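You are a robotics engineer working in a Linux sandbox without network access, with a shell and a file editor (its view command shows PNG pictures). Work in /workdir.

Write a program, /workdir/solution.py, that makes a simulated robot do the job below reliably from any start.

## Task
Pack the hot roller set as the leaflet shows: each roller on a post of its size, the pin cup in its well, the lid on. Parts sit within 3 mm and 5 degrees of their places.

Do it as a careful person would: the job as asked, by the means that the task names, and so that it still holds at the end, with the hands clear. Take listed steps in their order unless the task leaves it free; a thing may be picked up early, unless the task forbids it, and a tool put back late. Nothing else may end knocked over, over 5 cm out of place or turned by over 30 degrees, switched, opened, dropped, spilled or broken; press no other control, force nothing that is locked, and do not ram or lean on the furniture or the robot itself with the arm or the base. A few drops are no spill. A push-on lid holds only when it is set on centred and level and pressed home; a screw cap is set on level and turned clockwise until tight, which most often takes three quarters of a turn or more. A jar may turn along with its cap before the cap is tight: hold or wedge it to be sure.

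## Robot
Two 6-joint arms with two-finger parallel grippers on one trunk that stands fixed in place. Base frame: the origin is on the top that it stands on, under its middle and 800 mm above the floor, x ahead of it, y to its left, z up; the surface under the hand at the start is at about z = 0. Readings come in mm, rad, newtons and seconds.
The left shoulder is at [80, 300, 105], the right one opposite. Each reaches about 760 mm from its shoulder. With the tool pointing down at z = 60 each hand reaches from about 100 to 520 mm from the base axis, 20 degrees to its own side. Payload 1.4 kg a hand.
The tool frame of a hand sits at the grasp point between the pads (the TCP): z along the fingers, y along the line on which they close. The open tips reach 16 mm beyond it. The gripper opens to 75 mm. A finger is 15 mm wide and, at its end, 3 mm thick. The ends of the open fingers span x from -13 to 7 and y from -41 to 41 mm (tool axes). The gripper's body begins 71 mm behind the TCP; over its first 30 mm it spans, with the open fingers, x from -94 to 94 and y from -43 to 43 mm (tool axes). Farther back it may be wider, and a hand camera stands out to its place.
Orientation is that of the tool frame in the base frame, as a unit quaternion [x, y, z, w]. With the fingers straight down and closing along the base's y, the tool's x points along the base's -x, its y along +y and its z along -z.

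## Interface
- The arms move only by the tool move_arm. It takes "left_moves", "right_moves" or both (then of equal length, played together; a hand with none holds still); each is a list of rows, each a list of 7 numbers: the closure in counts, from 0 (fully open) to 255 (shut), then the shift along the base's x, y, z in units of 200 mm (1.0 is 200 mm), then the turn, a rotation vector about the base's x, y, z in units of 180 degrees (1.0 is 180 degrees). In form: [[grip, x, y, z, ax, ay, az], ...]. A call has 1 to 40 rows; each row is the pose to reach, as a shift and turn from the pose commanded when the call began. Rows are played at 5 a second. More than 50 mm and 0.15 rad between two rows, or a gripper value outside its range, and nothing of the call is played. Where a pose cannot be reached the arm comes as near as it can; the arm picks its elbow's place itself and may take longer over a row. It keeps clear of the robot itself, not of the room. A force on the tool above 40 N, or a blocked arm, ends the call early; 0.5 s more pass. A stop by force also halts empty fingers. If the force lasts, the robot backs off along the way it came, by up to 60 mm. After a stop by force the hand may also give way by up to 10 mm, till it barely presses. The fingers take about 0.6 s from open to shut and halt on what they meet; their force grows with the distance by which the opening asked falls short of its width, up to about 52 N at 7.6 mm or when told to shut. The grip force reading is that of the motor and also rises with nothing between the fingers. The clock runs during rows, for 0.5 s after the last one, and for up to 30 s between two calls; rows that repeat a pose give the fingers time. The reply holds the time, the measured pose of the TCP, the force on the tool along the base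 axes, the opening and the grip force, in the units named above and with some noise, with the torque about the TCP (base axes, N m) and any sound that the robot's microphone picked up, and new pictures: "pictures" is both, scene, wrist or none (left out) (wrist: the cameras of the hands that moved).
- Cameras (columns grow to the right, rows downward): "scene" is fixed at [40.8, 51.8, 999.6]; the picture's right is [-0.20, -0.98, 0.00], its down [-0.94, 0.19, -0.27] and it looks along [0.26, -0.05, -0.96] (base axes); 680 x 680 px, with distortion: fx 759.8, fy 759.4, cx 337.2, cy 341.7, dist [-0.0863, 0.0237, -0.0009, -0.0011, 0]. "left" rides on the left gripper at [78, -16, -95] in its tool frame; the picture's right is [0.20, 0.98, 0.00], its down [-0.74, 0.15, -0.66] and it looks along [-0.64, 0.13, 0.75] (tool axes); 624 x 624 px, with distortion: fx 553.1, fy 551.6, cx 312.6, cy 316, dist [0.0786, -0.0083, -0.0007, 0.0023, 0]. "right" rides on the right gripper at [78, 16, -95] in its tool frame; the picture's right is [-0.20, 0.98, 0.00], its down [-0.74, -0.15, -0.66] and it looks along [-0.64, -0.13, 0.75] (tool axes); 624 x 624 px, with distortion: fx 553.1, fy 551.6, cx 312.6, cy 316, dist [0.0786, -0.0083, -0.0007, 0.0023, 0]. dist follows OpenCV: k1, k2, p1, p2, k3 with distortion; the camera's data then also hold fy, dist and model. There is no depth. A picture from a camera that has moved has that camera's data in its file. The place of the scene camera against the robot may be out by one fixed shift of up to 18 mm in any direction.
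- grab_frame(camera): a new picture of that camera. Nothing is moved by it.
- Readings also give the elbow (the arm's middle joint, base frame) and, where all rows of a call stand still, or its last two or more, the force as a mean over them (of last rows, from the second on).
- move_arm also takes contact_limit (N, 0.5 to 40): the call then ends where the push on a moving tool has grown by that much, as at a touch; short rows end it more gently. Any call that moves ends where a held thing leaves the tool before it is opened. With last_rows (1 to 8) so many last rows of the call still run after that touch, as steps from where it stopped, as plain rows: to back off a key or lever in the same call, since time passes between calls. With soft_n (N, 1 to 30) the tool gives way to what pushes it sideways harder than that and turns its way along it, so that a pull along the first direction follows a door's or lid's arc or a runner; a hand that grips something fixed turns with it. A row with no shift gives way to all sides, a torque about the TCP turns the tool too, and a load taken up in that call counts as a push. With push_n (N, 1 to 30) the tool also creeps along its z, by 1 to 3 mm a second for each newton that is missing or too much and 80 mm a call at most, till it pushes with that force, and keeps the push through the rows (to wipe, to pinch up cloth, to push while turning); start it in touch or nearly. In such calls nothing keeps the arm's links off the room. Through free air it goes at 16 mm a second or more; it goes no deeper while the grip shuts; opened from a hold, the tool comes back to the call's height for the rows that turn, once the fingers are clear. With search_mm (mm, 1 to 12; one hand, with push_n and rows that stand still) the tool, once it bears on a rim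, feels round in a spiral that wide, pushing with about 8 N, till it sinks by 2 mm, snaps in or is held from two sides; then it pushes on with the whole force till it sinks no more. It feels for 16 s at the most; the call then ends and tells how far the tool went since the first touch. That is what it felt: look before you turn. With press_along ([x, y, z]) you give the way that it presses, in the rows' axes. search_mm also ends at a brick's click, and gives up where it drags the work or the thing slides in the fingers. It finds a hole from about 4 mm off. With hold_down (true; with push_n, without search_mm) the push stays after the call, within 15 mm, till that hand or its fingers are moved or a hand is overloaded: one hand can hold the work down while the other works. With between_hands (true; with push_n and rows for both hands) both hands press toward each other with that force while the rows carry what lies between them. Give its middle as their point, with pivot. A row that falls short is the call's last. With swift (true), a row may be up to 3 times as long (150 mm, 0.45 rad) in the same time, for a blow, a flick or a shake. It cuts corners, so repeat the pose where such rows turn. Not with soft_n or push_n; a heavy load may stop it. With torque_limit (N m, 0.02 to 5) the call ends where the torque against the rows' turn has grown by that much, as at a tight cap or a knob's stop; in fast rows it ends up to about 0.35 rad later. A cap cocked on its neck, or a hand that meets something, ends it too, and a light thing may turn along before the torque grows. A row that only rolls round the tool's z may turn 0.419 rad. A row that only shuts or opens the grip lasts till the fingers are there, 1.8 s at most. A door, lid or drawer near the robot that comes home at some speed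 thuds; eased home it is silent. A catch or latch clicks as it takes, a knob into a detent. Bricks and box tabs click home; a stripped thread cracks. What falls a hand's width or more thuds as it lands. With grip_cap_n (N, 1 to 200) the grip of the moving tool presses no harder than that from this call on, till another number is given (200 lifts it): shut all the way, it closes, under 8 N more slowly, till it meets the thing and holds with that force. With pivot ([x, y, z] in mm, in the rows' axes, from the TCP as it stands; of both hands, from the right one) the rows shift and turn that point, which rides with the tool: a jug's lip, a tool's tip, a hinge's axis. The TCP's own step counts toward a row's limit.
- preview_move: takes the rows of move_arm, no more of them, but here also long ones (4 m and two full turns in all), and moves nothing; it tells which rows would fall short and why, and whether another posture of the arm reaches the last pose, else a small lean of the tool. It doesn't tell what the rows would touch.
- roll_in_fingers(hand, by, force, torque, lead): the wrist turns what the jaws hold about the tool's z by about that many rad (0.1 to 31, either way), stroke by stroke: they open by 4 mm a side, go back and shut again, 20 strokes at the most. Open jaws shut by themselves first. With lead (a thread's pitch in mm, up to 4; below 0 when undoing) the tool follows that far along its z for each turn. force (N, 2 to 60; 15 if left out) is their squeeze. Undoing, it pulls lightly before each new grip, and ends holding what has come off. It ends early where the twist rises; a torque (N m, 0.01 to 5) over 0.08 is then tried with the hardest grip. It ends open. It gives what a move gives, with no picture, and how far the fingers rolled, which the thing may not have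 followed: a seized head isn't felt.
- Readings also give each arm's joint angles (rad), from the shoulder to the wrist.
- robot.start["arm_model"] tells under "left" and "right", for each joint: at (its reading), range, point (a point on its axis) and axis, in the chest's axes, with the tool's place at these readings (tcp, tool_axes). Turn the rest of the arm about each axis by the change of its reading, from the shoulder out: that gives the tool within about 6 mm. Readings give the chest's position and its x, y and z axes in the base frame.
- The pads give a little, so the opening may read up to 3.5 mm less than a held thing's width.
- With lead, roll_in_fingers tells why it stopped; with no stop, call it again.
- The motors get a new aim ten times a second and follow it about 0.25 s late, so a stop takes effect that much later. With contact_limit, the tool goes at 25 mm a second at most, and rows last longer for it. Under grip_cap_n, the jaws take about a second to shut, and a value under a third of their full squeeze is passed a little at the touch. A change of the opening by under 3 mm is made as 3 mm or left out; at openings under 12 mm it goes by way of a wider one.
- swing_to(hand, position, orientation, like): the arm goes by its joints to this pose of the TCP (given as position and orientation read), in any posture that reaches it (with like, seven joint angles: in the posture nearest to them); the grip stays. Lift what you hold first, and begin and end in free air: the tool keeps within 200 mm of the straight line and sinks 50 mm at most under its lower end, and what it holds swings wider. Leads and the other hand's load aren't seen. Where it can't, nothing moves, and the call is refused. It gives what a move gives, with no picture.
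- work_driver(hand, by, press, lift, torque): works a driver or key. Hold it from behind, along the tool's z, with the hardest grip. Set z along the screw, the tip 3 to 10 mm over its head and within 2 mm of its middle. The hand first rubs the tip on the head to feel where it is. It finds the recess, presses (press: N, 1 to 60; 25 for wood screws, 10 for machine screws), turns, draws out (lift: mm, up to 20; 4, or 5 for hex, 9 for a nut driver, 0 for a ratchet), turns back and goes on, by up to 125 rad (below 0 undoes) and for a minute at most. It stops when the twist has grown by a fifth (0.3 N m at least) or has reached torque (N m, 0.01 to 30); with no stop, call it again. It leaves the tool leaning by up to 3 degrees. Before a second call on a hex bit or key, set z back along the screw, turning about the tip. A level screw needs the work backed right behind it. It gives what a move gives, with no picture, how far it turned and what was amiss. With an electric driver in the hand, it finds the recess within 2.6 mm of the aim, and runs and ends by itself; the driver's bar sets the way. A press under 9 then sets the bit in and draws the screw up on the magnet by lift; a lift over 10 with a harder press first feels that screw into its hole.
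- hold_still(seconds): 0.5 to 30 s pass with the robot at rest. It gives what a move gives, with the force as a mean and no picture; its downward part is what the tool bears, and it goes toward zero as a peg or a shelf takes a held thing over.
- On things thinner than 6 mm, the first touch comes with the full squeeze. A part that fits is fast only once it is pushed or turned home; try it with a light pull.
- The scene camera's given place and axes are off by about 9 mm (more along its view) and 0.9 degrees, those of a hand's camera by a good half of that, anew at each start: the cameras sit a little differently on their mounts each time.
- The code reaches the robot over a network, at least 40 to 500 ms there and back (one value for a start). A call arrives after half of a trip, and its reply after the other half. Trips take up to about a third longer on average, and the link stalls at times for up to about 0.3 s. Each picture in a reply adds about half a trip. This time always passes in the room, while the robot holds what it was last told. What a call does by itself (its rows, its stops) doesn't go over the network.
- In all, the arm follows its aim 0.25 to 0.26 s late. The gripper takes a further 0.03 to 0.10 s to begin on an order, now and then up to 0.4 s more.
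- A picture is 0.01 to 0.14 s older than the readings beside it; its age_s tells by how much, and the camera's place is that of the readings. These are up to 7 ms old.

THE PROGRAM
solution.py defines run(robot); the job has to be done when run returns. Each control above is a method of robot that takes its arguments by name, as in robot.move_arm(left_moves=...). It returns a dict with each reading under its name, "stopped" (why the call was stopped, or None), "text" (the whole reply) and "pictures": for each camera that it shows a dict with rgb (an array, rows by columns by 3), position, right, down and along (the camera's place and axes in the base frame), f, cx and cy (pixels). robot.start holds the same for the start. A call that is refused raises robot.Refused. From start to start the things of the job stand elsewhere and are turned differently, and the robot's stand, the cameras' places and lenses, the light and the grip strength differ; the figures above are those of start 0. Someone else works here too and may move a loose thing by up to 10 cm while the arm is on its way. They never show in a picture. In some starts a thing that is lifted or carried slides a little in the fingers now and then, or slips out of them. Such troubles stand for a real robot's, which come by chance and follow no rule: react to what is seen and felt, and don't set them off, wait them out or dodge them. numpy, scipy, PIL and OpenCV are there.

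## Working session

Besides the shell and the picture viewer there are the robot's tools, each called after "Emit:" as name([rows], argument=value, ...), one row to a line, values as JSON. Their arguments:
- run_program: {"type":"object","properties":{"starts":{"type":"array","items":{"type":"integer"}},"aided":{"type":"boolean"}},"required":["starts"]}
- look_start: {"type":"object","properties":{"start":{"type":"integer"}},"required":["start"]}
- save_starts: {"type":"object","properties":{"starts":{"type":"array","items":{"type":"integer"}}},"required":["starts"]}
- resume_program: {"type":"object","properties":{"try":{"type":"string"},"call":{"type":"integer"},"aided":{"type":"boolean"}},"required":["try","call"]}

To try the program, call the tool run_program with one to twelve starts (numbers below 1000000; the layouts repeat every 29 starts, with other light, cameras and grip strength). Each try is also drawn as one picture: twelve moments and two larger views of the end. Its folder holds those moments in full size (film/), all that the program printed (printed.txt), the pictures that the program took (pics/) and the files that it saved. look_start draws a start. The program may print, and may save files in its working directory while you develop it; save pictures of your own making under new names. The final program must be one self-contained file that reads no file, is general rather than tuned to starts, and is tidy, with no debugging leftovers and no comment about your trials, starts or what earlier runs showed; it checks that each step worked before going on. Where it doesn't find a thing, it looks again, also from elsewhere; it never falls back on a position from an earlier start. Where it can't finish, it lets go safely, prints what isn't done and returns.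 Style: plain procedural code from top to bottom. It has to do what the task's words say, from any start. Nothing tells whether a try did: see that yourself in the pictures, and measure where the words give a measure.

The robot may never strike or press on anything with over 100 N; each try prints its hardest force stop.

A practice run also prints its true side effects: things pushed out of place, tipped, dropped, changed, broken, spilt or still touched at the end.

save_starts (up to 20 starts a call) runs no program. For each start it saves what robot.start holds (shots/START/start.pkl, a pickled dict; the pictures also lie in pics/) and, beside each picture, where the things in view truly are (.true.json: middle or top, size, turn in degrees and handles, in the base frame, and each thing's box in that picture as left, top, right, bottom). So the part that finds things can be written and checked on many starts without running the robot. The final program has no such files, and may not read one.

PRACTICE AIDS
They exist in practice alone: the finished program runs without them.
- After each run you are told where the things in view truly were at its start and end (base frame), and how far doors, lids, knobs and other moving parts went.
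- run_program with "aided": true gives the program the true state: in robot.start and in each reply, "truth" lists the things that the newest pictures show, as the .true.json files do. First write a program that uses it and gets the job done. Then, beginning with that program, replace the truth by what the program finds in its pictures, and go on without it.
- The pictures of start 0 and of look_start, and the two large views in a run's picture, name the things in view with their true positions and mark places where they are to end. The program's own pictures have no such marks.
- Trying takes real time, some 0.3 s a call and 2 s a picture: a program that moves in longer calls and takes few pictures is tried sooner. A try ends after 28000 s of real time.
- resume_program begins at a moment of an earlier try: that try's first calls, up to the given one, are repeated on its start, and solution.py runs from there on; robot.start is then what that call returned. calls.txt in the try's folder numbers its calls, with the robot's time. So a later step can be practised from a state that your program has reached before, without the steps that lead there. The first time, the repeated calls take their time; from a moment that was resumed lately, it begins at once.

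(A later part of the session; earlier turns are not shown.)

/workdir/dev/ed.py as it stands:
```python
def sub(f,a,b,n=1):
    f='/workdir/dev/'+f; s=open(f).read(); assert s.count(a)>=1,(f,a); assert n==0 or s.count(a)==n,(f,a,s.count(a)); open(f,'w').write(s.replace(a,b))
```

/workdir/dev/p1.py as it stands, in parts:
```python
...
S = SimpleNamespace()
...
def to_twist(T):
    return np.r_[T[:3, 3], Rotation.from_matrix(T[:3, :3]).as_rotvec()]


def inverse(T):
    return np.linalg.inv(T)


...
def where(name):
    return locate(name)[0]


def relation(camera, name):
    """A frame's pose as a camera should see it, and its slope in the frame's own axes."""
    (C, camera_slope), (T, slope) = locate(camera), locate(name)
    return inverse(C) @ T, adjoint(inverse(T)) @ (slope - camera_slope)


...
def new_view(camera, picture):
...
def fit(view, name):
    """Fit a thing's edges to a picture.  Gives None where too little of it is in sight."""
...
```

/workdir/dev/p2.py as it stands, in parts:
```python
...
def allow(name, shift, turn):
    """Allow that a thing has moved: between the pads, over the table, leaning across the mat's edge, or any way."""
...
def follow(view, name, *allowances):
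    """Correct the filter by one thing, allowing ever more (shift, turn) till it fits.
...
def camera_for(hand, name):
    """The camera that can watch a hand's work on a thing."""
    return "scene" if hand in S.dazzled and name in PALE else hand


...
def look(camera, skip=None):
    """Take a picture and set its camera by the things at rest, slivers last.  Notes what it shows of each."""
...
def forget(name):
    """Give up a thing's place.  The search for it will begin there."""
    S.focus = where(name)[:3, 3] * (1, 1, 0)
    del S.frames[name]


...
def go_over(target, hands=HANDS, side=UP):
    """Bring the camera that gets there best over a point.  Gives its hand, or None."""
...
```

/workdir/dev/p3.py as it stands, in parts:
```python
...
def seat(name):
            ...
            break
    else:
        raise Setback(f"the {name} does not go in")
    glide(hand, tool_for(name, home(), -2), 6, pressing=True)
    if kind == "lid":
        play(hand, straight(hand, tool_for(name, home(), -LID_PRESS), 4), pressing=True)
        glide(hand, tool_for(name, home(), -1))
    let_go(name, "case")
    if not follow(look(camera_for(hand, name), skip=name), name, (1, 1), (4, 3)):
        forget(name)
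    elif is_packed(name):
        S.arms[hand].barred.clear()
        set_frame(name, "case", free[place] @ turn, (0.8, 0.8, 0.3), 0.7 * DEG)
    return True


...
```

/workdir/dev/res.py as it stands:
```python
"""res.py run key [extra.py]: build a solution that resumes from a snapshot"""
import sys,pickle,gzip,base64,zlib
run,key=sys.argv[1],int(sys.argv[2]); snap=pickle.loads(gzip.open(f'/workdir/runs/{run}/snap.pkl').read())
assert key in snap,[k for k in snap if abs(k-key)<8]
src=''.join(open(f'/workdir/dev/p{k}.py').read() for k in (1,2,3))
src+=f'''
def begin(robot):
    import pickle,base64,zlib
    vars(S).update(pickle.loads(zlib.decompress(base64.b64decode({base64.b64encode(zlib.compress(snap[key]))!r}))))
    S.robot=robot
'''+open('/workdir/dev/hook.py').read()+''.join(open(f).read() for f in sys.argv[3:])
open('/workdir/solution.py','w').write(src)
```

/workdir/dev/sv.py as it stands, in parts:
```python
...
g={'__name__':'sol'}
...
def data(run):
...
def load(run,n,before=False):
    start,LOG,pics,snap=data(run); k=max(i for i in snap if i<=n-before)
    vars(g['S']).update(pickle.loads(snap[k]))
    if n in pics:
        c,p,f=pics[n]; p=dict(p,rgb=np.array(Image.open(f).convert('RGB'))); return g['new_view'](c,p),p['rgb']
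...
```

Emit:
resume_program(try="037_start27", call=203)

```text
start 27: the program ran to its end; ended at 608 s after 77 calls; force stops 0; side effects: none; picture: runs/039_start27/film.png
truly, at the start (base frame, mm): roller case middle [303.0, -150.0, 52.0], turned -90.0 degrees; large hair roller middle [223.0, 40.0, 36.0], turned -90.0 degrees; large hair roller middle [303.0, 180.0, 36.0], turned -90.0 degrees; large hair roller middle [383.0, 110.0, 36.0], turned -90.0 degrees; medium hair roller middle [108.0, -87.0, 31.0], turned 29.0 degrees; medium hair roller middle [303.0, 40.0, 36.0], turned -90.0 degrees; medium hair roller middle [383.0, 180.0, 36.0], turned -90.0 degrees; small hair roller middle [223.0, 180.0, 36.0], turned -90.0 degrees; small hair roller middle [383.0, 40.0, 36.0], turned -90.0 degrees; small hair roller middle [303.0, 110.0, 36.0], turned -90.0 degrees; pin cup middle [119.0, 75.0, 23.0], turned 76.0 degrees; clear roller lid middle [303.0, -415.0, 58.0], turned 180.0 degrees; grey work mat middle [303.0, -150.0, 3.0], turned -90.0 degrees; roller leaflet middle [567.0, -150.0, 133.0], turned -90.0 degrees
truly, at the end (base frame, mm): roller case middle [303.0, -150.0, 52.0], turned -90.0 degrees; large hair roller middle [347.0, -120.0, 80.0], turned -90.0 degrees; large hair roller middle [347.0, -175.0, 80.0], turned -100.0 degrees; large hair roller middle [347.0, -65.0, 80.0], turned -110.0 degrees; medium hair roller middle [299.0, -175.0, 80.0], turned 68.0 degrees; medium hair roller middle [299.0, -65.0, 80.0], turned -121.0 degrees; medium hair roller middle [299.0, -120.0, 80.0], turned -151.0 degrees; small hair roller middle [257.0, -65.0, 80.0], turned -170.0 degrees; small hair roller middle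 [257.0, -120.0, 80.0], turned -140.0 degrees; small hair roller middle [257.0, -175.0, 80.0], turned -120.0 degrees; pin cup middle [291.0, -233.0, 76.0], turned 89.0 degrees; clear roller lid middle [304.0, -149.0, 94.0], turned -90.0 degrees; polish lid middle [230.0, -790.0, 15.0], turned -90.0 degrees; polish tin middle [230.0, -790.0, 8.0], turned -90.0 degrees; polish dauber middle [220.0, -880.0, 37.0], turned -90.0 degrees; shoe brush middle [325.0, -850.0, 20.0], turned -85.0 degrees
The set is packed.
calls 77 pics 21 packed 11 setbacks 0
```

```bash
cd /workdir/dev; cut -c1-190 ../runs/039_start27/trace.txt | head -120
```

```text
[0] plan cup [124.   79.3   1.7] right cost 51.7 gap 9 pitch 0 None
[2] travel left [165.9 591.4 180. ] err [ 0.6  1.5 -3.2  0.   0.4 -0. ] F[ 1.6  0.8 -0.1] w51.7 t425.8
[3] travel right [263.7 -83.2 160. ] err [-1.2 -0.1 -3.7 -0.5  1.1  0.1] F[ 0.2  0.6 -1.9] w74.9 t432.6
[5] look right ok l2 s3 BAD 
[6] travel right [ 245.1 -187.8  160. ] err [-0.5  0.5  1.9 -0.3 -0.2 -0.1] F[1.6 0.5 0.2] w74.9 t438.2
[8] look right ok m2 m3 s1 BAD 
[9] travel right [ 349.7 -125.4  190. ] err [ 1.  -0.9 -0.5  0.1  0.4  0.3] F[-0.3 -0.4  0.8] w74.9 t444.6
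[11] look right ok l2 m1 BAD 
[11] plan cup [124.   78.8   1.7] right cost 51.4 gap 9 pitch 0 None
[12] travel right [123.3  78.6  74.7] err [ 2.1 -1.   3.3 -0.2 -0.   0.1] F[-0.2 -2.4 -0.9] w52.1 t452.7
[13] look right ok  BAD 
[13] follow cup True cp:132/.56/.45/1.0 None [124.9  78.8   0.9  -1.9   0.9 166. ]
[15]   settle err [-0.8 -0.6  0.2  0.  -0.5 -0.9] sag [-0.  -0.   0.1 -0.3  0.   0. ] F[ 0.5  0.6 -0.3] w52.1 t455.1
[16]   glide  [124.2  79.3  33.9] err [ 0.5  0.2  0.6 -0.2 -0.1  0.3] F[-1.7 -4.   0.1] w52.1 t457.3
[16]   settle err [ 0.5  0.2  0.6  0.2 -0.1 -0.3] sag [-0.   0.   0.  -0.2  0.  -0.1] F[-1.7 -4.   0.1] w52.1 t457.3
[17] grip (0, 18) F[-1.1 -2.3  0.2] w33.8 t459.4
[18]   glide  [124.9  80.1  59.5] err [-0.  -0.4 -3.5  0.2  0.   0.1] F[ 0.4 -0.9  0. ] w33.8 t461.3
[18] == take cup None [None, 'cup']
[19] travel right [ 303.4 -233.6  160.8] err [-1.2 -1.9 -0.4  0.2 -0.   0.1] F[-0.1 -0.2 -1.6] w33.8 t466.8
[20] look right ok l3 BAD 
[20] follow cup True cp:123/.48/.45/.9 right [-1.4 -3.9 29.9 -2.   0.   0.1]
[21] travel right [ 300.2 -229.7  114.6] err [ 2.6  0.4 -0.2  0.   0.   0.2] F[ 1.2  0.5 -0.5] w33.8 t469.1
[22] look right ok m3 BAD 
[22] follow cup True cp:118/.49/.49/.9 right [-1.1 -3.8 29.6 -2.2 -0.1  0.4]
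[23]   glide  [ 300.8 -229.5   95.1] err [ 0.7 -0.   0.7  0.  -0.3  0. ] F[ 0.2  0.  -0.3] w33.8 t471.5
[24] look right ok m3 BAD 
[24] follow cup True cp:122/.50/.49/.9 right [-0.8 -3.8 29.5 -2.6 -0.4  0.6]
[25]   settle err [-0.7 -0.1  0.4  0.2  0.8 -0.3] sag [ 0.1 -0.1 -0.  -0.1 -0.1 -0.1] F[-0.1  0.5 -0.9] w33.8 t473.6
[26]   DIP [ 0.5 -0.4  2.4 -0.1 -0.   0.1] F[1.7 0.  2.4] w33.8 t476.3
[27]   glide PRESS [ 301.6 -228.9   76.1] err [-0.1  0.4  2.8 -0.2 -0.3 -0.1] F[0.  0.5 3.3] w33.4 t477.6
[28] grip (40.6,) F[-0.1 -0.2 -0.2] w40.7 t478.9
[30] look right ok m3 BAD 
[30] follow cup True cp:73/.59/.55/.7 case [  -0.4  -84.1   44.     0.7   -0.5 -179.5]
[30] == seat cup True [None, None]
[31] travel right [ 165.9 -591.2  180. ] err [ 0.9  0.2 -1.3 -0.1  0.3 -0.3] F[ 0.4 -1.8  0. ] w40.7 t487.0
[33] travel left [263.2 -94.9 264.6] err [-0.3  0.6  1.2  0.2 -0.1  0. ] F[-2.1  1.7 -1.3] w51.7 t496.8
[34] grip (75.0,) F[-1.4  1.1 -2.2] w74.9 t498.1
[35] stock left camera missing  True packed 10
[35] plan lid [ 299.9 -414.7    4.7] right cost 53.1 gap 9 pitch 20 None
[37] travel left [165.9 591.4 180. ] err [ 1.2 -0.2 -0.1  0.3 -0.1  0.1] F[ 0.3 -1.4 -2.1] w74.9 t509.0
[38] travel right [ 299.9 -413.8  145.2] err [-1.  -0.3  1.5 -0.1 -0.1  0.2] F[-1.4  0.  -0.3] w37.6 t513.3
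[39] look scene ok mt l1 l2 l3 m1 m2 m3 s1 s2 s3 cp BAD ce:289/.55/.50/1.0
[39] follow lid True ld:139/.78/.75/.4 None [ 326.3 -429.7    4.7    0.1    0.1   -0.5]
[39] stock scene camera missing  True packed 10
[39] == take lid None [None, None]
[40] travel right [ 165.9 -591.2  180. ] err [ 1.  -0.1 -0.8 -0.1  0.1 -0.4] F[ 0.   0.6 -0.4] w37.6 t519.8
[42] travel left [ 265.7 -104.9  259.1] err [ 1.9 -0.9 -0.6  0.1 -0.   0.3] F[ 0.7 -0.2  1.1] w74.9 t529.8
[43] stock left camera missing  True packed 10
[43] plan lid [ 326.1 -429.5    4.7] right cost 53.1 gap 9 pitch 20 None
[45] travel left [165.9 591.4 180. ] err [ 1.2  0.1  1.   0.3  0.1 -0.2] F[ 0.4 -0.2 -0.5] w74.9 t542.9
[46] travel right [ 326.4 -429.9  145.2] err [-1.  -0.4  0.3  0.3 -0.1  0.3] F[-0.9  0.6  0. ] w37.6 t547.2
[47] look scene ok ce mt l1 l2 l3 m1 m2 m3 s1 s2 s3 cp BAD 
[47] follow lid True ld:137/.75/.73/.6 None [ 326.1 -429.6    4.6    0.3    0.2   -0.6]
[48]   settle err [-1.1 -0.2  5.3 -0.2 -0.1 -0.4] sag [ 0.  -0.  -0.2  0.  -0.  -0. ] F[-0.9  0.6  0. ] w37.6 t547.2
[49]   glide  [ 326.5 -430.2  105.1] err [ 0.5 -0.3  0.5  0.  -0.1 -0.3] F[-0.2  0.  -0.6] w37.6 t550.9
[49]   settle err [ 0.5 -0.3  0.5 -0.1 -0.1  0.2] sag [ 0.  -0.  -0.1  0.  -0.   0. ] F[-0.2  0.  -0.6] w37.6 t550.9
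[50] grip (0, 45) F[-0.2  0.  -0.5] w17.9 t553.0
[51]   glide  [ 326.9 -430.7  130.7] err [-3.8  1.4 -5.5 -0.5  1.2  0.2] F[ 1.6 -0.1 -2.2] w17.9 t554.9
[51] == take lid None [None, 'lid']
[52] travel right [ 289.5 -159.6  247.5] err [-3.3 -3.7 -3.5 -0.9  1.   0.8] F[ 0.7 -1.1 -3.5] w17.9 t561.3
[53] look scene ok mt l2 m1 s1 s2 s3 m2 cp m3 l1 BAD ce:167/.55/.51/.7
[53] follow lid True ld:136/.81/.79/.6 right [ 29.1   3.1  97.6 -20.2  -0.3  -0.2]
[54] travel right [ 307.8 -154.9  187.6] err [ 0.5 -0.4 -4.8 -0.9  0.3  0.1] F[-1.2  0.3 -4. ] w17.9 t565.2
[55] look scene ok mt l2 m1 m2 m3 s1 s2 s3 cp BAD ce:161/.40/.37/.7
[55] follow lid True ld:126/.84/.80/.6 right [ 31.7   2.3  95.4 -20.8  -0.6  -0.5]
[56]   glide  [ 306.1 -152.5  154.2] err [-0.6 -0.3 -1.  -0.4  0.3  0.2] F[ 1.   0.  -2.2] w17.9 t568.4
[57] look scene ok ce mt l2 m1 s1 s2 s3 m2 m3 BAD 
[57] follow lid True ld:127/.83/.80/.6 right [ 32.6   1.7  96.  -21.4  -0.3  -0.5]
[58]   settle err [-0.1 -0.6  0.2  0.   0.3 -0.1] sag [ 0.1 -0.3 -0.5 -0.3 -0.1 -0. ] F[ 0.6  0.2 -1.9] w17.9 t570.8
[59]   DIP [-0.3  1.4  3.9 -0.2 -0.3  0.1] F[ 2.3 -1.   2.9] w17.9 t573.2
[60]   glide  [ 306.1 -152.8  155. ] err [-0.1 -0.1 -1.2 -0.2  0.1 -0.1] F[ 0.8  0.  -2.4] w17.9 t574.8
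[61] look scene ok ce mt l2 m1 s1 s2 s3 m2 m3 BAD 
[61] follow lid True ld:129/.83/.81/.6 right [ 32.3   1.9  97.4 -21.   -0.5  -0.4]
[63]   settle err [-0.4  0.3  0.9  0.4  0.1  0.2] sag [ 0.  -0.3 -0.6 -0.3 -0.1 -0. ] F[ 0.2  0.7 -1.3] w17.9 t578.3
[64]   DIP [ 0.1  0.9  3.1 -0.2 -0.4  0.1] F[ 1.9 -0.4  3.5] w17.9 t580.6
[65]   glide  [ 308.  -153.   156.2] err [-0.3  0.2 -1.7 -0.1 -0.1 -0. ] F[-1.4 -0.6 -4. ] w17.9 t582.1
[66] look scene ok ce mt l2 m1 s1 s2 s3 m2 m3 BAD 
[66] follow lid True ld:129/.83/.81/.6 right [ 32.9   2.2  98.2 -20.8  -0.6  -0.5]
[68]   settle err [-0.5 -0.4  0.1  0.3  0.1 -0.1] sag [-0.  -0.3 -0.7 -0.3 -0.1 -0. ] F[ 0.5  0.4 -2.2] w17.9 t585.6
[69]   DIP [-0.8  2.6  2.5  0.4 -0.1 -0. ] F[1.5 0.6 2.5] w17.9 t587.9
[70]   glide PRESS [ 308.1 -152.3  142.5] err [-2.3 -1.2  3.7 -0.3 -0.1  0.1] F[ 1.  -1.2  4.6] w17.9 t589.2
[72]   glide  [ 308.1 -152.3  143.5] err [-1.9 -0.8  2.7 -0.2 -0.3  0.2] F[-0.8 -1.  -1.3] w17.9 t593.8
[73] grip (24.9,) F[-0.1  0.9 -1.7] w24.7 t595.1
[75] look scene ok ce mt l2 m1 m2 m3 s1 s2 s3 cp BAD 
[75] follow lid True ld:137/.80/.79/.6 case [ 0.1 -0.2 37.6  0.3 -0.2 90. ]
[75] == seat lid True [None, None]
[77] travel right [ 165.9 -591.2  180. ] err [ 0.8 -3.5  1.4 -0.1 -0.9  0. ] F[ 1.4 -3.3  1.9] w24.7 t607.7
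[77] packed 11 cpu 21 {'case': [304.6, -148.3, 4.9, -0.0, 0.0, -0.5], 'cup': [303.5, -233.3, 48.8, 0.7, -1.6, -179.8], 'lid': [304.6, -148.2, 41.0, 0.0, 0.1, 89.5]}
```

```bash
cd /workdir/dev; export OMP_NUM_THREADS=1 OPENBLAS_NUM_THREADS=1; python3 sv.py 039_start27:24 30 35 43 39 75
```

```text
(no output)
```

View /tmp/a.png

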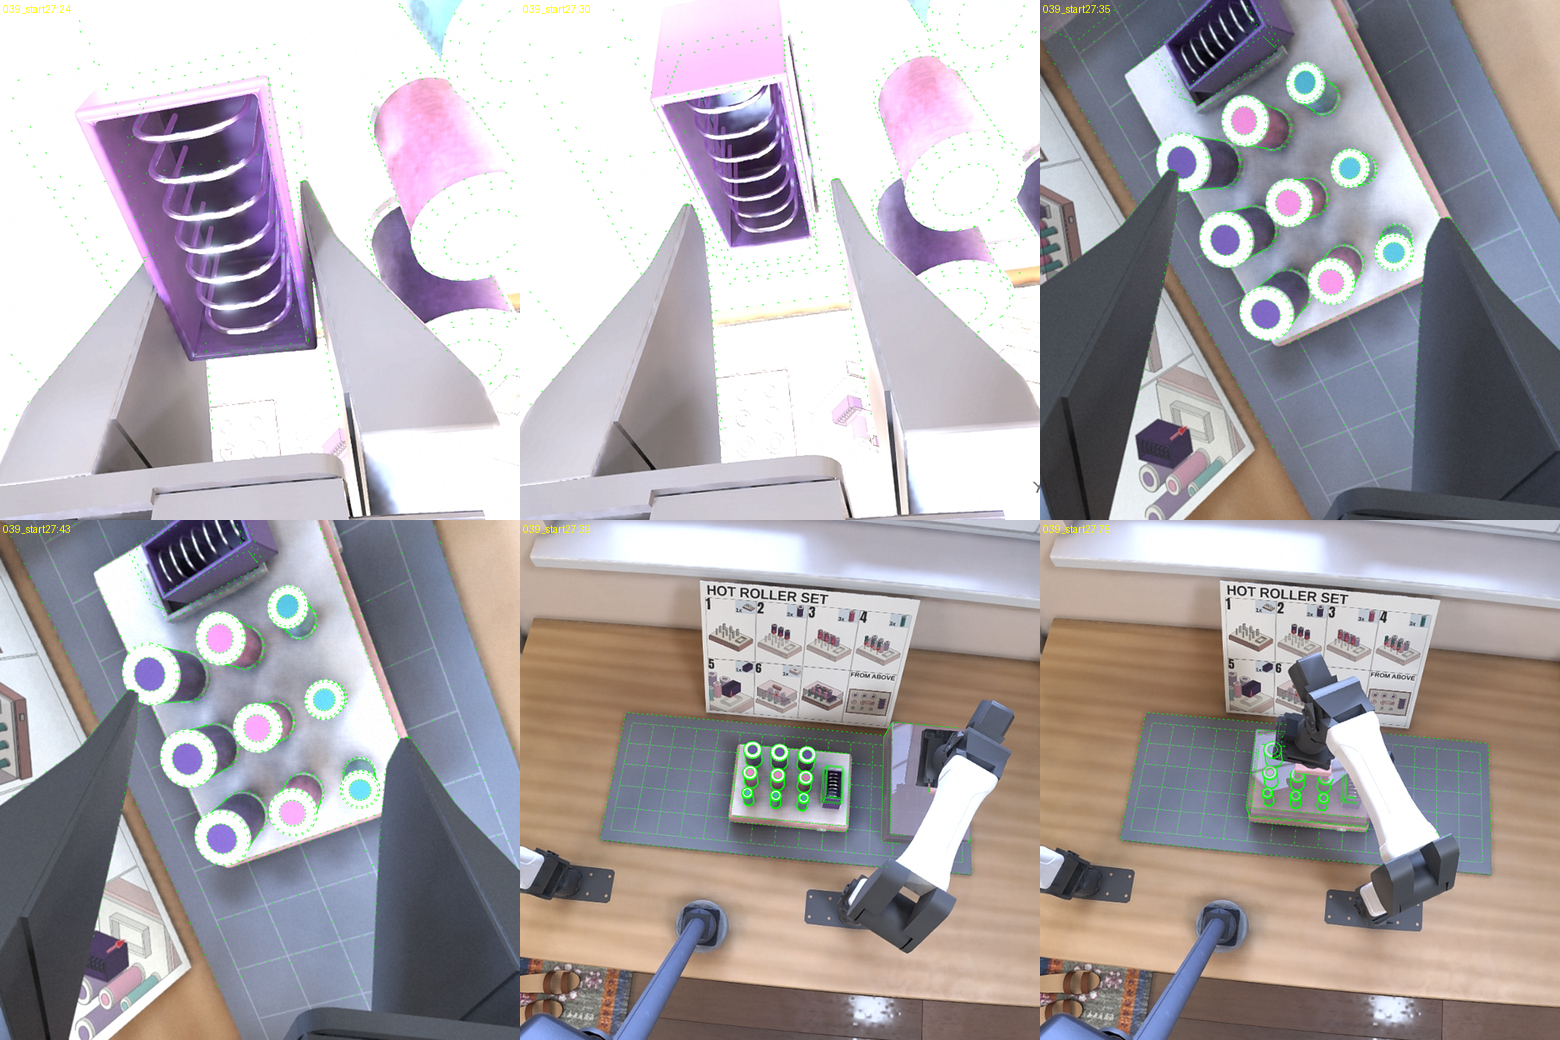

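```bash
cd /workdir/dev; export OMP_NUM_THREADS=1 OPENBLAS_NUM_THREADS=1; python3 sv.py 039_start27:13 20 24 30
```

```text
(no output)
```

View /tmp/a.png

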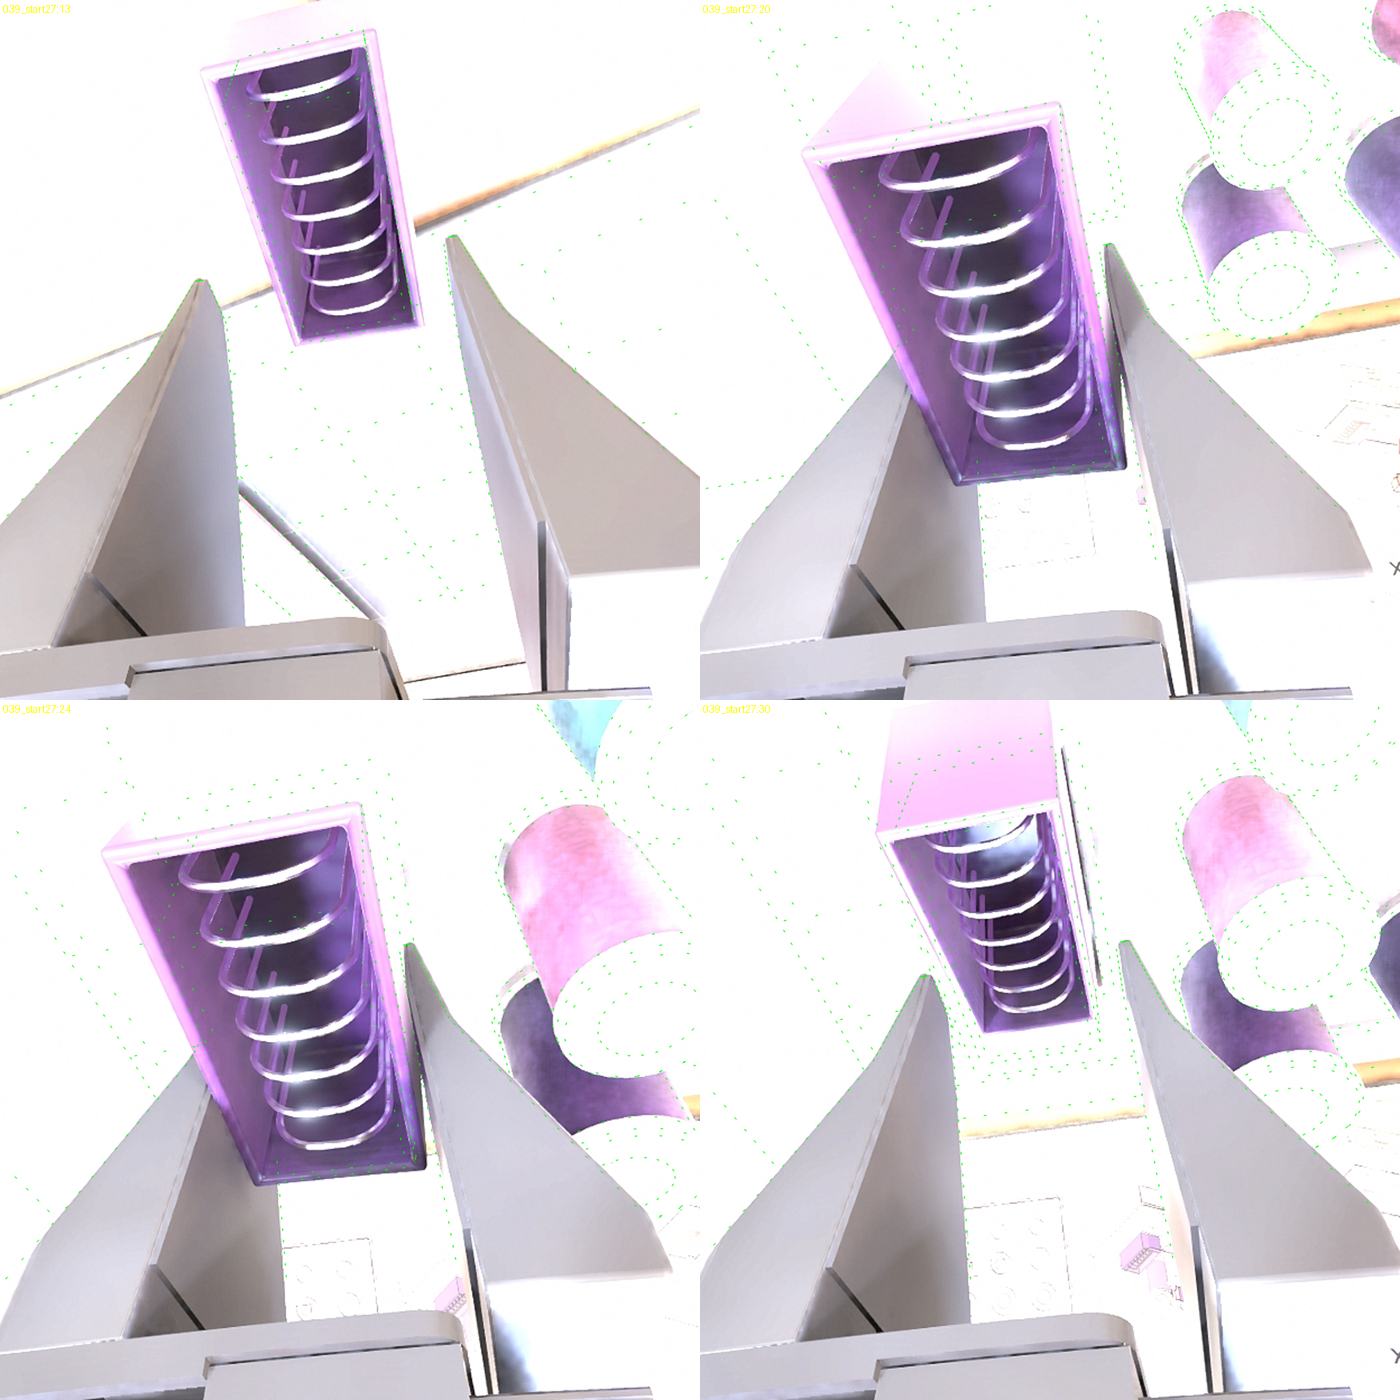

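```bash
cd /workdir/dev; python3 - <<'E'
from ed import sub
sub('p3.py','''    if not follow(look(camera_for(hand, name), skip=name), name, (1, 1), (4, 3)):
        forget(name)
''','''    camera = (go_over(where(name)[:3, 3]) or "scene") if hand in S.dazzled else hand
    if not follow(look(camera, skip=name), name, (1, 1), (4, 3), (8, 8)):
        forget(name)
''')
E
python3 res.py 037_start27 203
```

```text
(no output)
```

Emit:
resume_program(try="037_start27", call=203)

```text
start 27: the program ran to its end; ended at 640 s after 90 calls; force stops 0; side effects: none; picture: runs/040_start27/film.png
truly, at the start (base frame, mm): roller case middle [303.0, -150.0, 52.0], turned -90.0 degrees; large hair roller middle [223.0, 40.0, 36.0], turned -90.0 degrees; large hair roller middle [303.0, 180.0, 36.0], turned -90.0 degrees; large hair roller middle [383.0, 110.0, 36.0], turned -90.0 degrees; medium hair roller middle [108.0, -87.0, 31.0], turned 29.0 degrees; medium hair roller middle [303.0, 40.0, 36.0], turned -90.0 degrees; medium hair roller middle [383.0, 180.0, 36.0], turned -90.0 degrees; small hair roller middle [223.0, 180.0, 36.0], turned -90.0 degrees; small hair roller middle [383.0, 40.0, 36.0], turned -90.0 degrees; small hair roller middle [303.0, 110.0, 36.0], turned -90.0 degrees; pin cup middle [119.0, 75.0, 23.0], turned 76.0 degrees; clear roller lid middle [303.0, -415.0, 58.0], turned 180.0 degrees; grey work mat middle [303.0, -150.0, 3.0], turned -90.0 degrees; roller leaflet middle [567.0, -150.0, 133.0], turned -90.0 degrees
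truly, at the end (base frame, mm): roller case middle [303.0, -150.0, 52.0], turned -90.0 degrees; large hair roller middle [347.0, -120.0, 80.0], turned -90.0 degrees; large hair roller middle [347.0, -175.0, 80.0], turned -100.0 degrees; large hair roller middle [347.0, -65.0, 80.0], turned -110.0 degrees; medium hair roller middle [299.0, -175.0, 80.0], turned 68.0 degrees; medium hair roller middle [299.0, -65.0, 80.0], turned -121.0 degrees; medium hair roller middle [299.0, -120.0, 80.0], turned -151.0 degrees; small hair roller middle [257.0, -65.0, 80.0], turned -170.0 degrees; small hair roller middle [257.0, -120.0, 80.0], turned -140.0 degrees; small hair roller middle [257.0, -175.0, 80.0], turned -120.0 degrees; pin cup middle [293.0, -233.0, 76.0], turned 90.0 degrees; clear roller lid middle [304.0, -149.0, 94.0], turned -90.0 degrees; polish lid middle [230.0, -790.0, 15.0], turned -90.0 degrees; polish tin middle [230.0, -790.0, 8.0], turned -90.0 degrees; polish dauber middle [220.0, -880.0, 37.0], turned -90.0 degrees; shoe brush middle [325.0, -850.0, 20.0], turned -85.0 degrees
The set is packed.
calls 90 pics 22 packed 11 setbacks 0
```

```bash
cd /workdir/dev; grep -v "travel\|glide\|settle" ../runs/040_start27/trace.txt | cut -c1-170 | head -120
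```

```text
[0] plan cup [124.   79.3   1.7] right cost 51.7 gap 9 pitch 0 None
[5] look right ok l2 s3 l1 BAD 
[8] look right ok m3 s1 BAD 
[11] look right ok l2 m1 BAD 
[11] plan cup [123.8  78.6   1.7] right cost 51.4 gap 9 pitch 0 None
[13] look right ok  BAD 
[13] follow cup True cp:129/.65/.41/1.0 None [124.1  77.3   2.6  -2.3   2.2 165.8]
[17] grip (0, 18) F[-0.4  0.4  0.6] w34.2 t459.4
[18] == take cup None [None, 'cup']
[20] look right ok l3 BAD 
[20] follow cup True cp:117/.50/.47/.8 right [-0.7 -4.  32.7 -1.9 -0.2  0.6]
[22] look right ok m3 BAD 
[22] follow cup True cp:115/.49/.45/.9 right [-1.5 -4.1 32.9 -1.4 -0.1  0.5]
[24] look right ok m3 BAD 
[24] follow cup True cp:123/.51/.48/.9 right [-1.7 -4.1 32.9 -1.6 -0.1  0.4]
[25]   DIP [0.5 0.3 3.  0.1 0.1 0. ] F[1.2 0.6 0.3] w33.8 t475.2
[27] grip (40.6,) F[-0.5  0.1 -0.2] w40.7 t477.8
[32] grip (75.0,) F[-1.7  0.8 -1.6] w74.9 t497.1
[33] look left ok ce mt l1 l2 l3 m1 m2 m3 s2 s1 BAD 
[33] follow cup True cp:105/.67/.49/.7 case [  -2.5  -84.4   43.4    1.8   -1.  -175.8]
[33] == seat cup True [None, None]
[35] stock left camera missing  True packed 10
[35] plan lid [ 302.1 -415.6    4.7] right cost 53.0 gap 9 pitch 20 None
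[39] look scene ok mt l1 l2 l3 m1 m2 m3 s1 s2 s3 cp BAD ce:310/.54/.47/1.0
[39] follow lid True ld:132/.76/.72/.4 None [ 327.1 -430.5    4.7    0.2    0.2   -0.4]
[39] stock scene camera missing  True packed 10
[39] == take lid None [None, None]
[43] stock left camera missing  True packed 10
[43] plan lid [ 326.9 -430.3    4.7] right cost 53.0 gap 9 pitch 20 None
[47] look scene ok ce mt l1 l2 l3 m1 m2 m3 s1 s2 s3 cp BAD 
[47] follow lid True ld:136/.75/.72/.6 None [ 327.2 -430.4    4.6    0.4    0.3   -0.4]
[50] grip (0, 45) F[-1.9  0.4  0.3] w17.9 t553.9
[51] == take lid None [None, 'lid']
[53] look scene ok ce mt l2 m1 s1 s2 s3 m2 m3 cp BAD 
[53] follow lid True ld:130/.83/.82/.6 right [ 30.4   3.8  96.4 -19.8  -0.9  -0.2]
[55] look scene ok ce mt l2 m1 m2 m3 s1 s2 s3 BAD 
[55] follow lid True ld:123/.82/.79/.6 right [ 32.9   3.1  95.5 -20.1  -1.1  -0.4]
[57] look scene ok ce mt m1 s1 s2 s3 m2 m3 BAD l2:137/.53/.48/.3
[57] follow lid True ld:124/.82/.78/.6 right [ 32.7   2.4  96.3 -20.3  -0.7  -0.4]
[62]   DIP [ 0.1  1.2  4.  -0.5 -0.6 -0.1] F[ 3.5 -1.6  5. ] w17.9 t578.1
[64] look scene ok ce mt l2 s1 s2 s3 m2 m3 BAD m1:139/.53/.47/.6
[64] follow lid True ld:125/.84/.79/.6 right [ 32.6   2.4  97.3 -20.   -0.8  -0.4]
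[69]   DIP [ 0.8  0.8  3.5 -0.1 -0.5 -0. ] F[ 3. -1.  4.] w17.9 t588.0
[71] look scene ok ce mt l2 m1 s1 s2 s3 m2 m3 BAD 
[71] follow lid True ld:124/.82/.81/.6 right [ 33.1   2.   97.6 -19.7  -0.9  -0.4]
[73]   DIP [ 0.2  1.9  3.5 -0.2 -0.7 -0.1] F[ 2.9 -0.6  3.1] w17.9 t594.0
[75] look scene ok ce mt l2 s1 s2 s3 m2 m3 BAD m1:140/.53/.46/.5
[75] follow lid True ld:125/.83/.82/.6 right [ 33.1   2.5  99.3 -19.7  -1.   -0.4]
[78]   DIP [ 0.4 -0.9  2.2 -0.5 -0.3  0.2] F[2.4 0.3 1.8] w17.9 t601.4
[82] grip (24.9,) F[-0.5 -0.8 -2. ] w24.7 t608.5
[88] look left ok ce mt l1 l3 m2 m3 s1 s2 s3 BAD l2:136/.46/.42/.5 m1:139/.38/.30/.6 cp:103/.32/.26/.3
[88] follow lid True ld:201/.78/.76/.2 case [ 0.3  0.7 34.7  0.4  0.2 90. ]
[88] == seat lid True [None, None]
[90] packed 11 cpu 21 {'case': [304.9, -149.2, 4.9, -0.0, 0.0, -0.4], 'cup': [304.6, -233.4, 48.8, 1.0, -0.8, -179.1], 'lid': [304.9, -149.2, 41.0, 0.0, 0.1, 89.6]}
```

```bash
cd /workdir/dev; export OMP_NUM_THREADS=1 OPENBLAS_NUM_THREADS=1; python3 sv.py 040_start27:24 33 35 88
```

```text
(no output)
```

View /tmp/a.png

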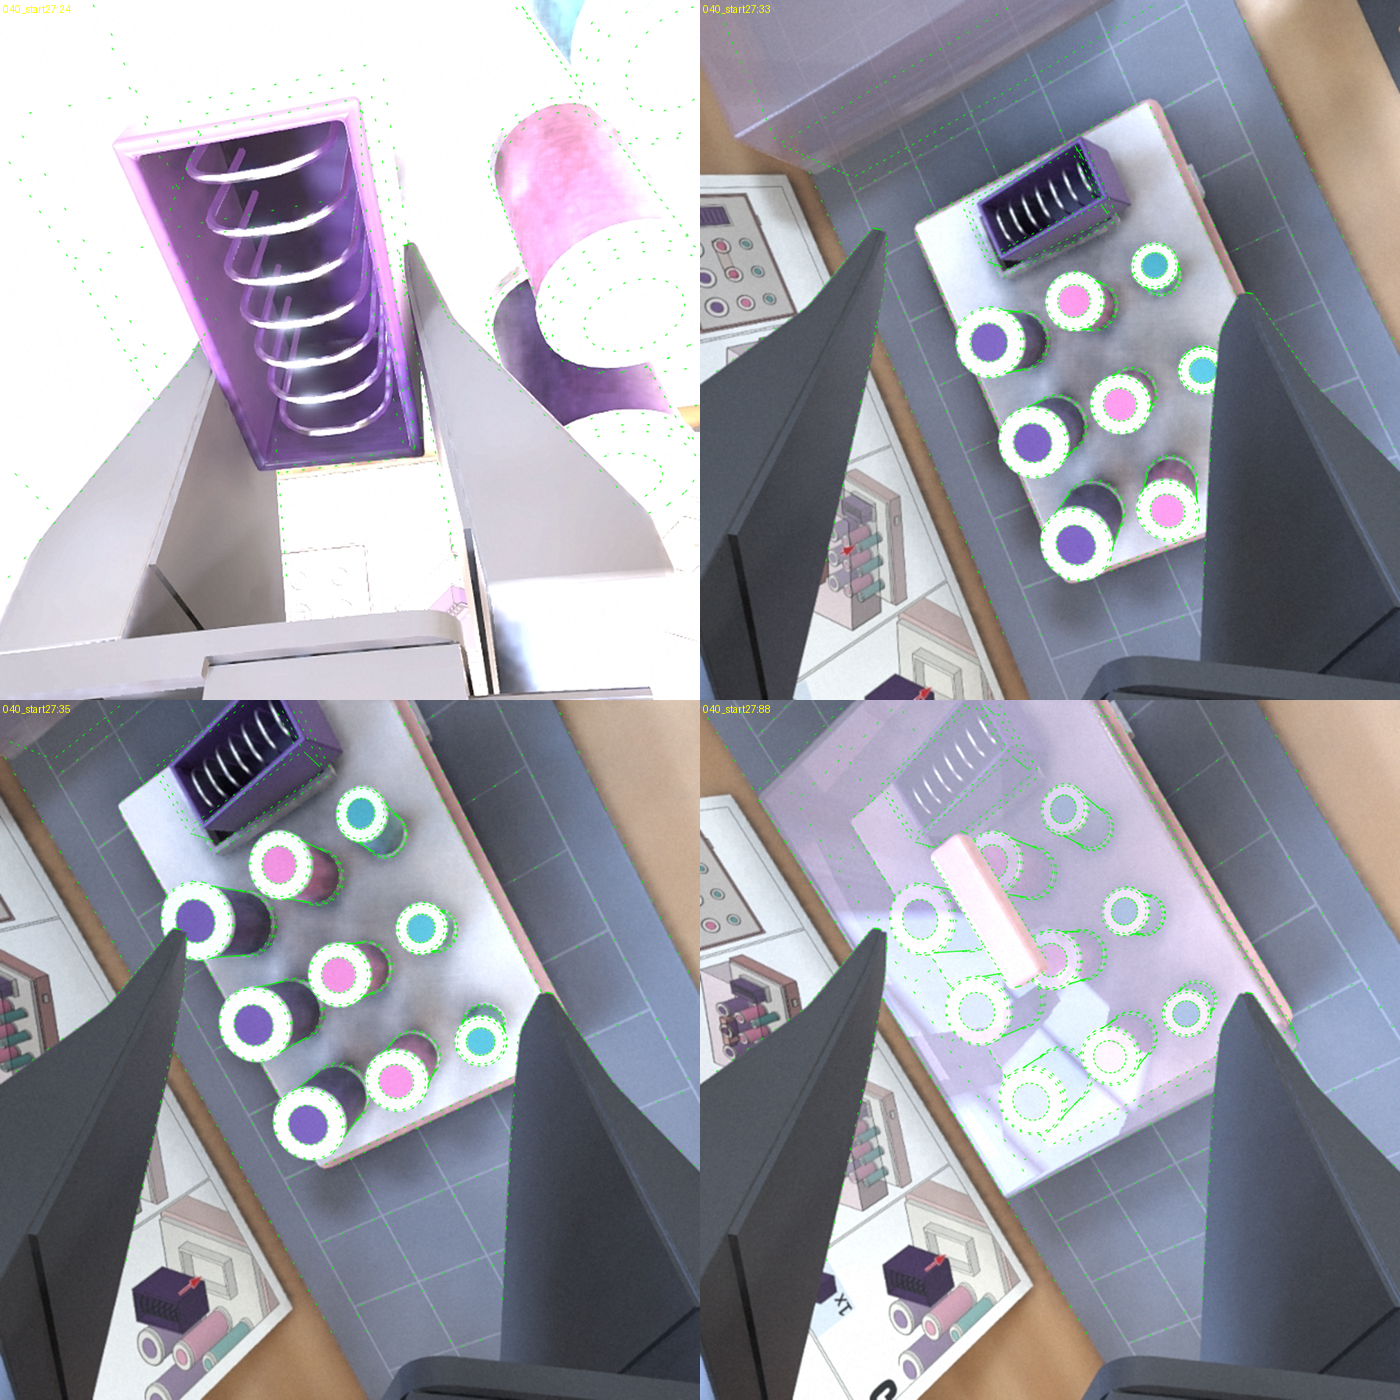

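```bash
cd /workdir/dev; export OMP_NUM_THREADS=1 OPENBLAS_NUM_THREADS=1; grep -h "follow cup.* case " ../runs/0{29,35,36}_*/trace.txt | awk '{print $5}' | tr '\n' ' '; cat > t_cup.py <<'E'
from sv import *
import re
G=g['SimpleNamespace'](**g); S=G.S
def test(run,n):
    v,rgb=load(run,n,True) if False else (None,None)
    start,LOG,pics,snap=data(run); vars(S).update(pickle.loads(snap[n]));
    if not hasattr(S,'dazzled') or '_start27' not in run: S.dazzled=[]
    c,p,f=pics[n]; v=G.new_view(c,dict(p,rgb=np.array(Image.open(f).convert('RGB'))))
    if S.frames['cup'].parent!='case': return
    out=[]
    for al in ((1,1),(4,3),(8,8),(8,8)):
        cov=S.cov.copy(); G.allow('cup',al[0],al[1]*G.DEG); m=G.fit(v,'cup'); S.cov=cov
        if m:
            t=G.to_twist(G.inverse(G.relation(v.camera,'cup')[0])@m.pose)
            out.append(f"{m.count}/{m.support:.2f}/{m.weakest:.2f}/{m.colour or 0:.2f} d{np.linalg.norm(t[:3]):.1f} a{np.degrees(np.linalg.norm(t[3:])):.1f}")
    print(run,n,c,' | '.join(out))
for run,n in (('040_start27',33),('040_start27',35),('039_start27',35),('039_start27',43),('039_start27',39)): test(run,n)
for d in sorted(glob.glob('/workdir/runs/03[56]_*')):
    run=os.path.basename(d); t=open(d+'/trace.txt').read()
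    m=re.search(r'\[(\d+)\] follow cup True \S+ case',t)
    if m: test(run,int(m[1]))
E
python3 t_cup.py
```

```text
cp:103/.62/.53/.9 cp:99/.78/.75/.8 cp:109/.67/.59/.9 cp:109/.77/.70/.8 cp:101/.61/.50/.9 cp:110/.72/.60/.9 cp:98/.77/.72/1.0 cp:109/.72/.60/1.0 cp:102/.74/.66/1.0 cp:104/.71/.56/.9 cp:104/.70/.56/.9 cp:106/.71/.55/.9 cp:108/.75/.69/.9 cp:109/.63/.57/1.0 cp:102/.81/.74/1.0 cp:104/.71/.65/.9 cp:102/.73/.70/.9 cp:109/.65/.49/1.0 cp:109/.71/.59/.8 cp:104/.74/.56/1.0 cp:105/.76/.73/1.0 cp:109/.77/.62/1.0 cp:105/.70/.59/1.0 cp:111/.72/.64/.8 cp:109/.70/.54/1.0 cp:109/.68/.53/.9 cp:102/.75/.67/1.0 cp:109/.61/.55/1.0 cp:106/.76/.63/1.0 cp:103/.68/.65/.9 cp:105/.67/.56/1.0 cp:107/.63/.59/.9 cp:97/.69/.64/1.0 cp:107/.69/.53/.9 cp:102/.79/.67/1.0 040_start27 33 left 105/0.67/0.48/0.72 d2.7 a4.1 | 112/0.77/0.66/0.81 d8.0 a6.4 | 124/0.81/0.73/0.77 d15.0 a12.3 | 124/0.82/0.76/0.80 d15.0 a12.8
040_start27 35 left 87/0.61/0.35/0.61 d2.5 a5.4 | 93/0.67/0.46/0.85 d10.3 a7.3 | 95/0.78/0.67/0.85 d15.4 a12.7 | 95/0.77/0.65/0.85 d15.3 a12.7
039_start27 35 left 85/0.60/0.39/0.64 d3.6 a4.5 | 89/0.72/0.54/0.81 d12.1 a8.6 | 91/0.79/0.68/0.83 d17.4 a13.0 | 91/0.79/0.68/0.83 d17.4 a13.0
039_start27 43 left 78/0.63/0.40/0.64 d4.1 a3.5 | 78/0.74/0.58/0.81 d11.1 a6.4 | 83/0.80/0.74/0.77 d17.5 a13.6 | 83/0.80/0.74/0.77 d17.5 a13.6
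039_start27 39 scene 109/0.62/0.56/0.69 d0.7 a0.8 | 113/0.74/0.73/0.98 d10.0 a6.1 | 122/0.73/0.72/0.93 d14.0 a13.2 | 122/0.73/0.71/0.93 d14.1 a13.4
035_start100 199 right 106/0.70/0.49/0.89 d1.5 a0.9 | 106/0.72/0.51/0.90 d1.5 a0.9 | 106/0.71/0.56/0.93 d1.6 a1.2 | 106/0.71/0.55/0.93 d1.6 a1.2
035_start101 208 right 108/0.76/0.69/0.94 d1.4 a0.3 | 108/0.76/0.69/0.94 d1.4 a0.3 | 108/0.75/0.69/0.94 d1.4 a0.3 | 108/0.75/0.69/0.94 d1.4 a0.3
035_start102 245 right 109/0.63/0.60/0.99 d1.8 a1.3 | 111/0.63/0.57/0.95 d3.0 a1.9 | 111/0.63/0.57/0.95 d3.1 a2.0 | 111/0.63/0.57/0.95 d2.8 a1.9
035_start103 236 right 102/0.81/0.74/1.00 d0.6 a0.7 | 102/0.81/0.74/1.00 d0.6 a0.8 | 102/0.81/0.74/1.00 d0.6 a0.8 | 102/0.81/0.74/1.00 d0.6 a0.8
035_start104 235 right 104/0.71/0.66/0.95 d1.4 a0.8 | 104/0.71/0.66/0.95 d1.4 a0.8 | 104/0.71/0.66/0.95 d1.4 a0.8 | 105/0.56/0.47/1.00 d6.8 a4.2
035_start105 215 right 102/0.73/0.70/0.91 d1.2 a0.7 | 102/0.73/0.70/0.91 d1.4 a0.6 | 102/0.73/0.70/0.91 d1.5 a0.6 | 102/0.73/0.70/0.91 d1.4 a0.6
035_start106 227 right 109/0.70/0.58/0.98 d0.7 a0.9 | 108/0.70/0.60/0.98 d2.5 a2.3 | 108/0.71/0.60/0.98 d2.5 a2.3 | 109/0.64/0.49/0.97 d2.8 a2.3
035_start107 213 right 103/0.73/0.65/0.83 d0.9 a0.5 | 109/0.71/0.60/0.85 d1.7 a1.6 | 109/0.71/0.60/0.85 d1.7 a1.6 | 109/0.71/0.60/0.85 d1.7 a1.6
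035_start108 221 right 102/0.74/0.56/0.95 d1.7 a0.3 | 104/0.75/0.55/0.95 d2.1 a0.3 | 104/0.74/0.58/0.95 d2.1 a0.4 | 104/0.75/0.57/0.95 d2.1 a0.3
035_start109 247 right 105/0.76/0.73/0.98 d1.1 a0.4 | 105/0.76/0.73/0.98 d1.1 a0.5 | 105/0.76/0.72/0.98 d1.1 a0.4 | 105/0.76/0.73/0.98 d1.1 a0.5
035_start111 222 right 109/0.77/0.64/1.00 d1.6 a0.8 | 109/0.77/0.63/1.00 d1.7 a0.8 | 109/0.77/0.63/1.00 d1.7 a0.9 | 109/0.77/0.63/1.00 d1.7 a0.9
035_start112 221 right 105/0.70/0.59/1.00 d1.5 a1.4 | 105/0.70/0.60/1.00 d1.9 a1.5 | 105/0.70/0.60/1.00 d1.9 a1.5 | 105/0.70/0.60/1.00 d1.9 a1.5
036_start113 203 right 105/0.64/0.61/0.86 d1.9 a2.2 | 111/0.70/0.64/0.81 d3.9 a2.6 | 112/0.72/0.64/0.84 d3.1 a1.7 | 107/0.70/0.63/0.81 d3.8 a2.7
036_start114 213 right 106/0.72/0.57/0.98 d1.6 a1.3 | 107/0.72/0.57/0.98 d1.9 a1.4 | 108/0.71/0.56/0.98 d1.8 a1.4 | 107/0.72/0.57/0.98 d1.9 a1.4
036_start116 206 right 109/0.70/0.54/0.90 d1.4 a0.3 | 109/0.69/0.54/0.86 d2.2 a1.4 | 109/0.70/0.50/0.88 d2.3 a1.6 | 109/0.68/0.51/0.86 d2.2 a1.5
036_start117 222 right 102/0.75/0.67/1.00 d0.9 a0.1 | 102/0.76/0.65/1.00 d1.1 a1.7 | 102/0.76/0.66/1.00 d1.0 a1.3 | 102/0.76/0.65/1.00 d1.2 a1.9
036_start118 229 right 109/0.61/0.54/0.96 d1.8 a1.6 | 109/0.62/0.55/0.96 d1.8 a1.7 | 109/0.59/0.55/0.95 d2.3 a0.7 | 109/0.63/0.55/0.96 d1.7 a1.4
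036_start120 217 right 106/0.76/0.64/0.99 d1.8 a0.6 | 106/0.76/0.66/0.99 d2.0 a0.8 | 106/0.76/0.66/0.99 d2.0 a0.8 | 106/0.76/0.66/0.99 d2.0 a0.8
036_start121 206 right 103/0.68/0.65/0.90 d1.7 a0.8 | 103/0.68/0.65/0.90 d1.8 a0.8 | 103/0.68/0.65/0.90 d1.8 a0.8 | 104/0.76/0.69/0.78 d2.5 a2.4
036_start122 226 right 103/0.62/0.51/0.98 d1.1 a1.1 | 103/0.61/0.51/0.98 d1.2 a1.2 | 103/0.62/0.51/0.98 d1.2 a1.2 | 103/0.62/0.51/0.98 d1.3 a1.2
036_start123 220 right 107/0.65/0.60/0.96 d0.7 a1.6 | 107/0.64/0.59/0.95 d1.6 a1.4 | 107/0.64/0.58/0.95 d1.5 a1.4 | 107/0.64/0.58/0.95 d1.5 a1.4
036_start124 220 right 97/0.69/0.63/0.99 d1.1 a0.4 | 97/0.69/0.63/0.99 d1.3 a0.6 | 97/0.69/0.63/0.99 d1.2 a0.5 | 98/0.69/0.64/0.99 d1.1 a0.4
036_start125 218 right 106/0.69/0.53/0.94 d1.6 a1.1 | 107/0.69/0.53/0.93 d1.7 a1.2 | 108/0.69/0.53/0.93 d1.7 a1.2 | 106/0.69/0.53/0.94 d1.7 a1.2
036_start126 225 left 102/0.79/0.67/1.00 d0.8 a0.2 | 102/0.79/0.67/1.00 d0.8 a0.3 | 102/0.79/0.68/1.00 d0.8 a0.3 | 102/0.79/0.68/1.00 d0.8 a0.3
```

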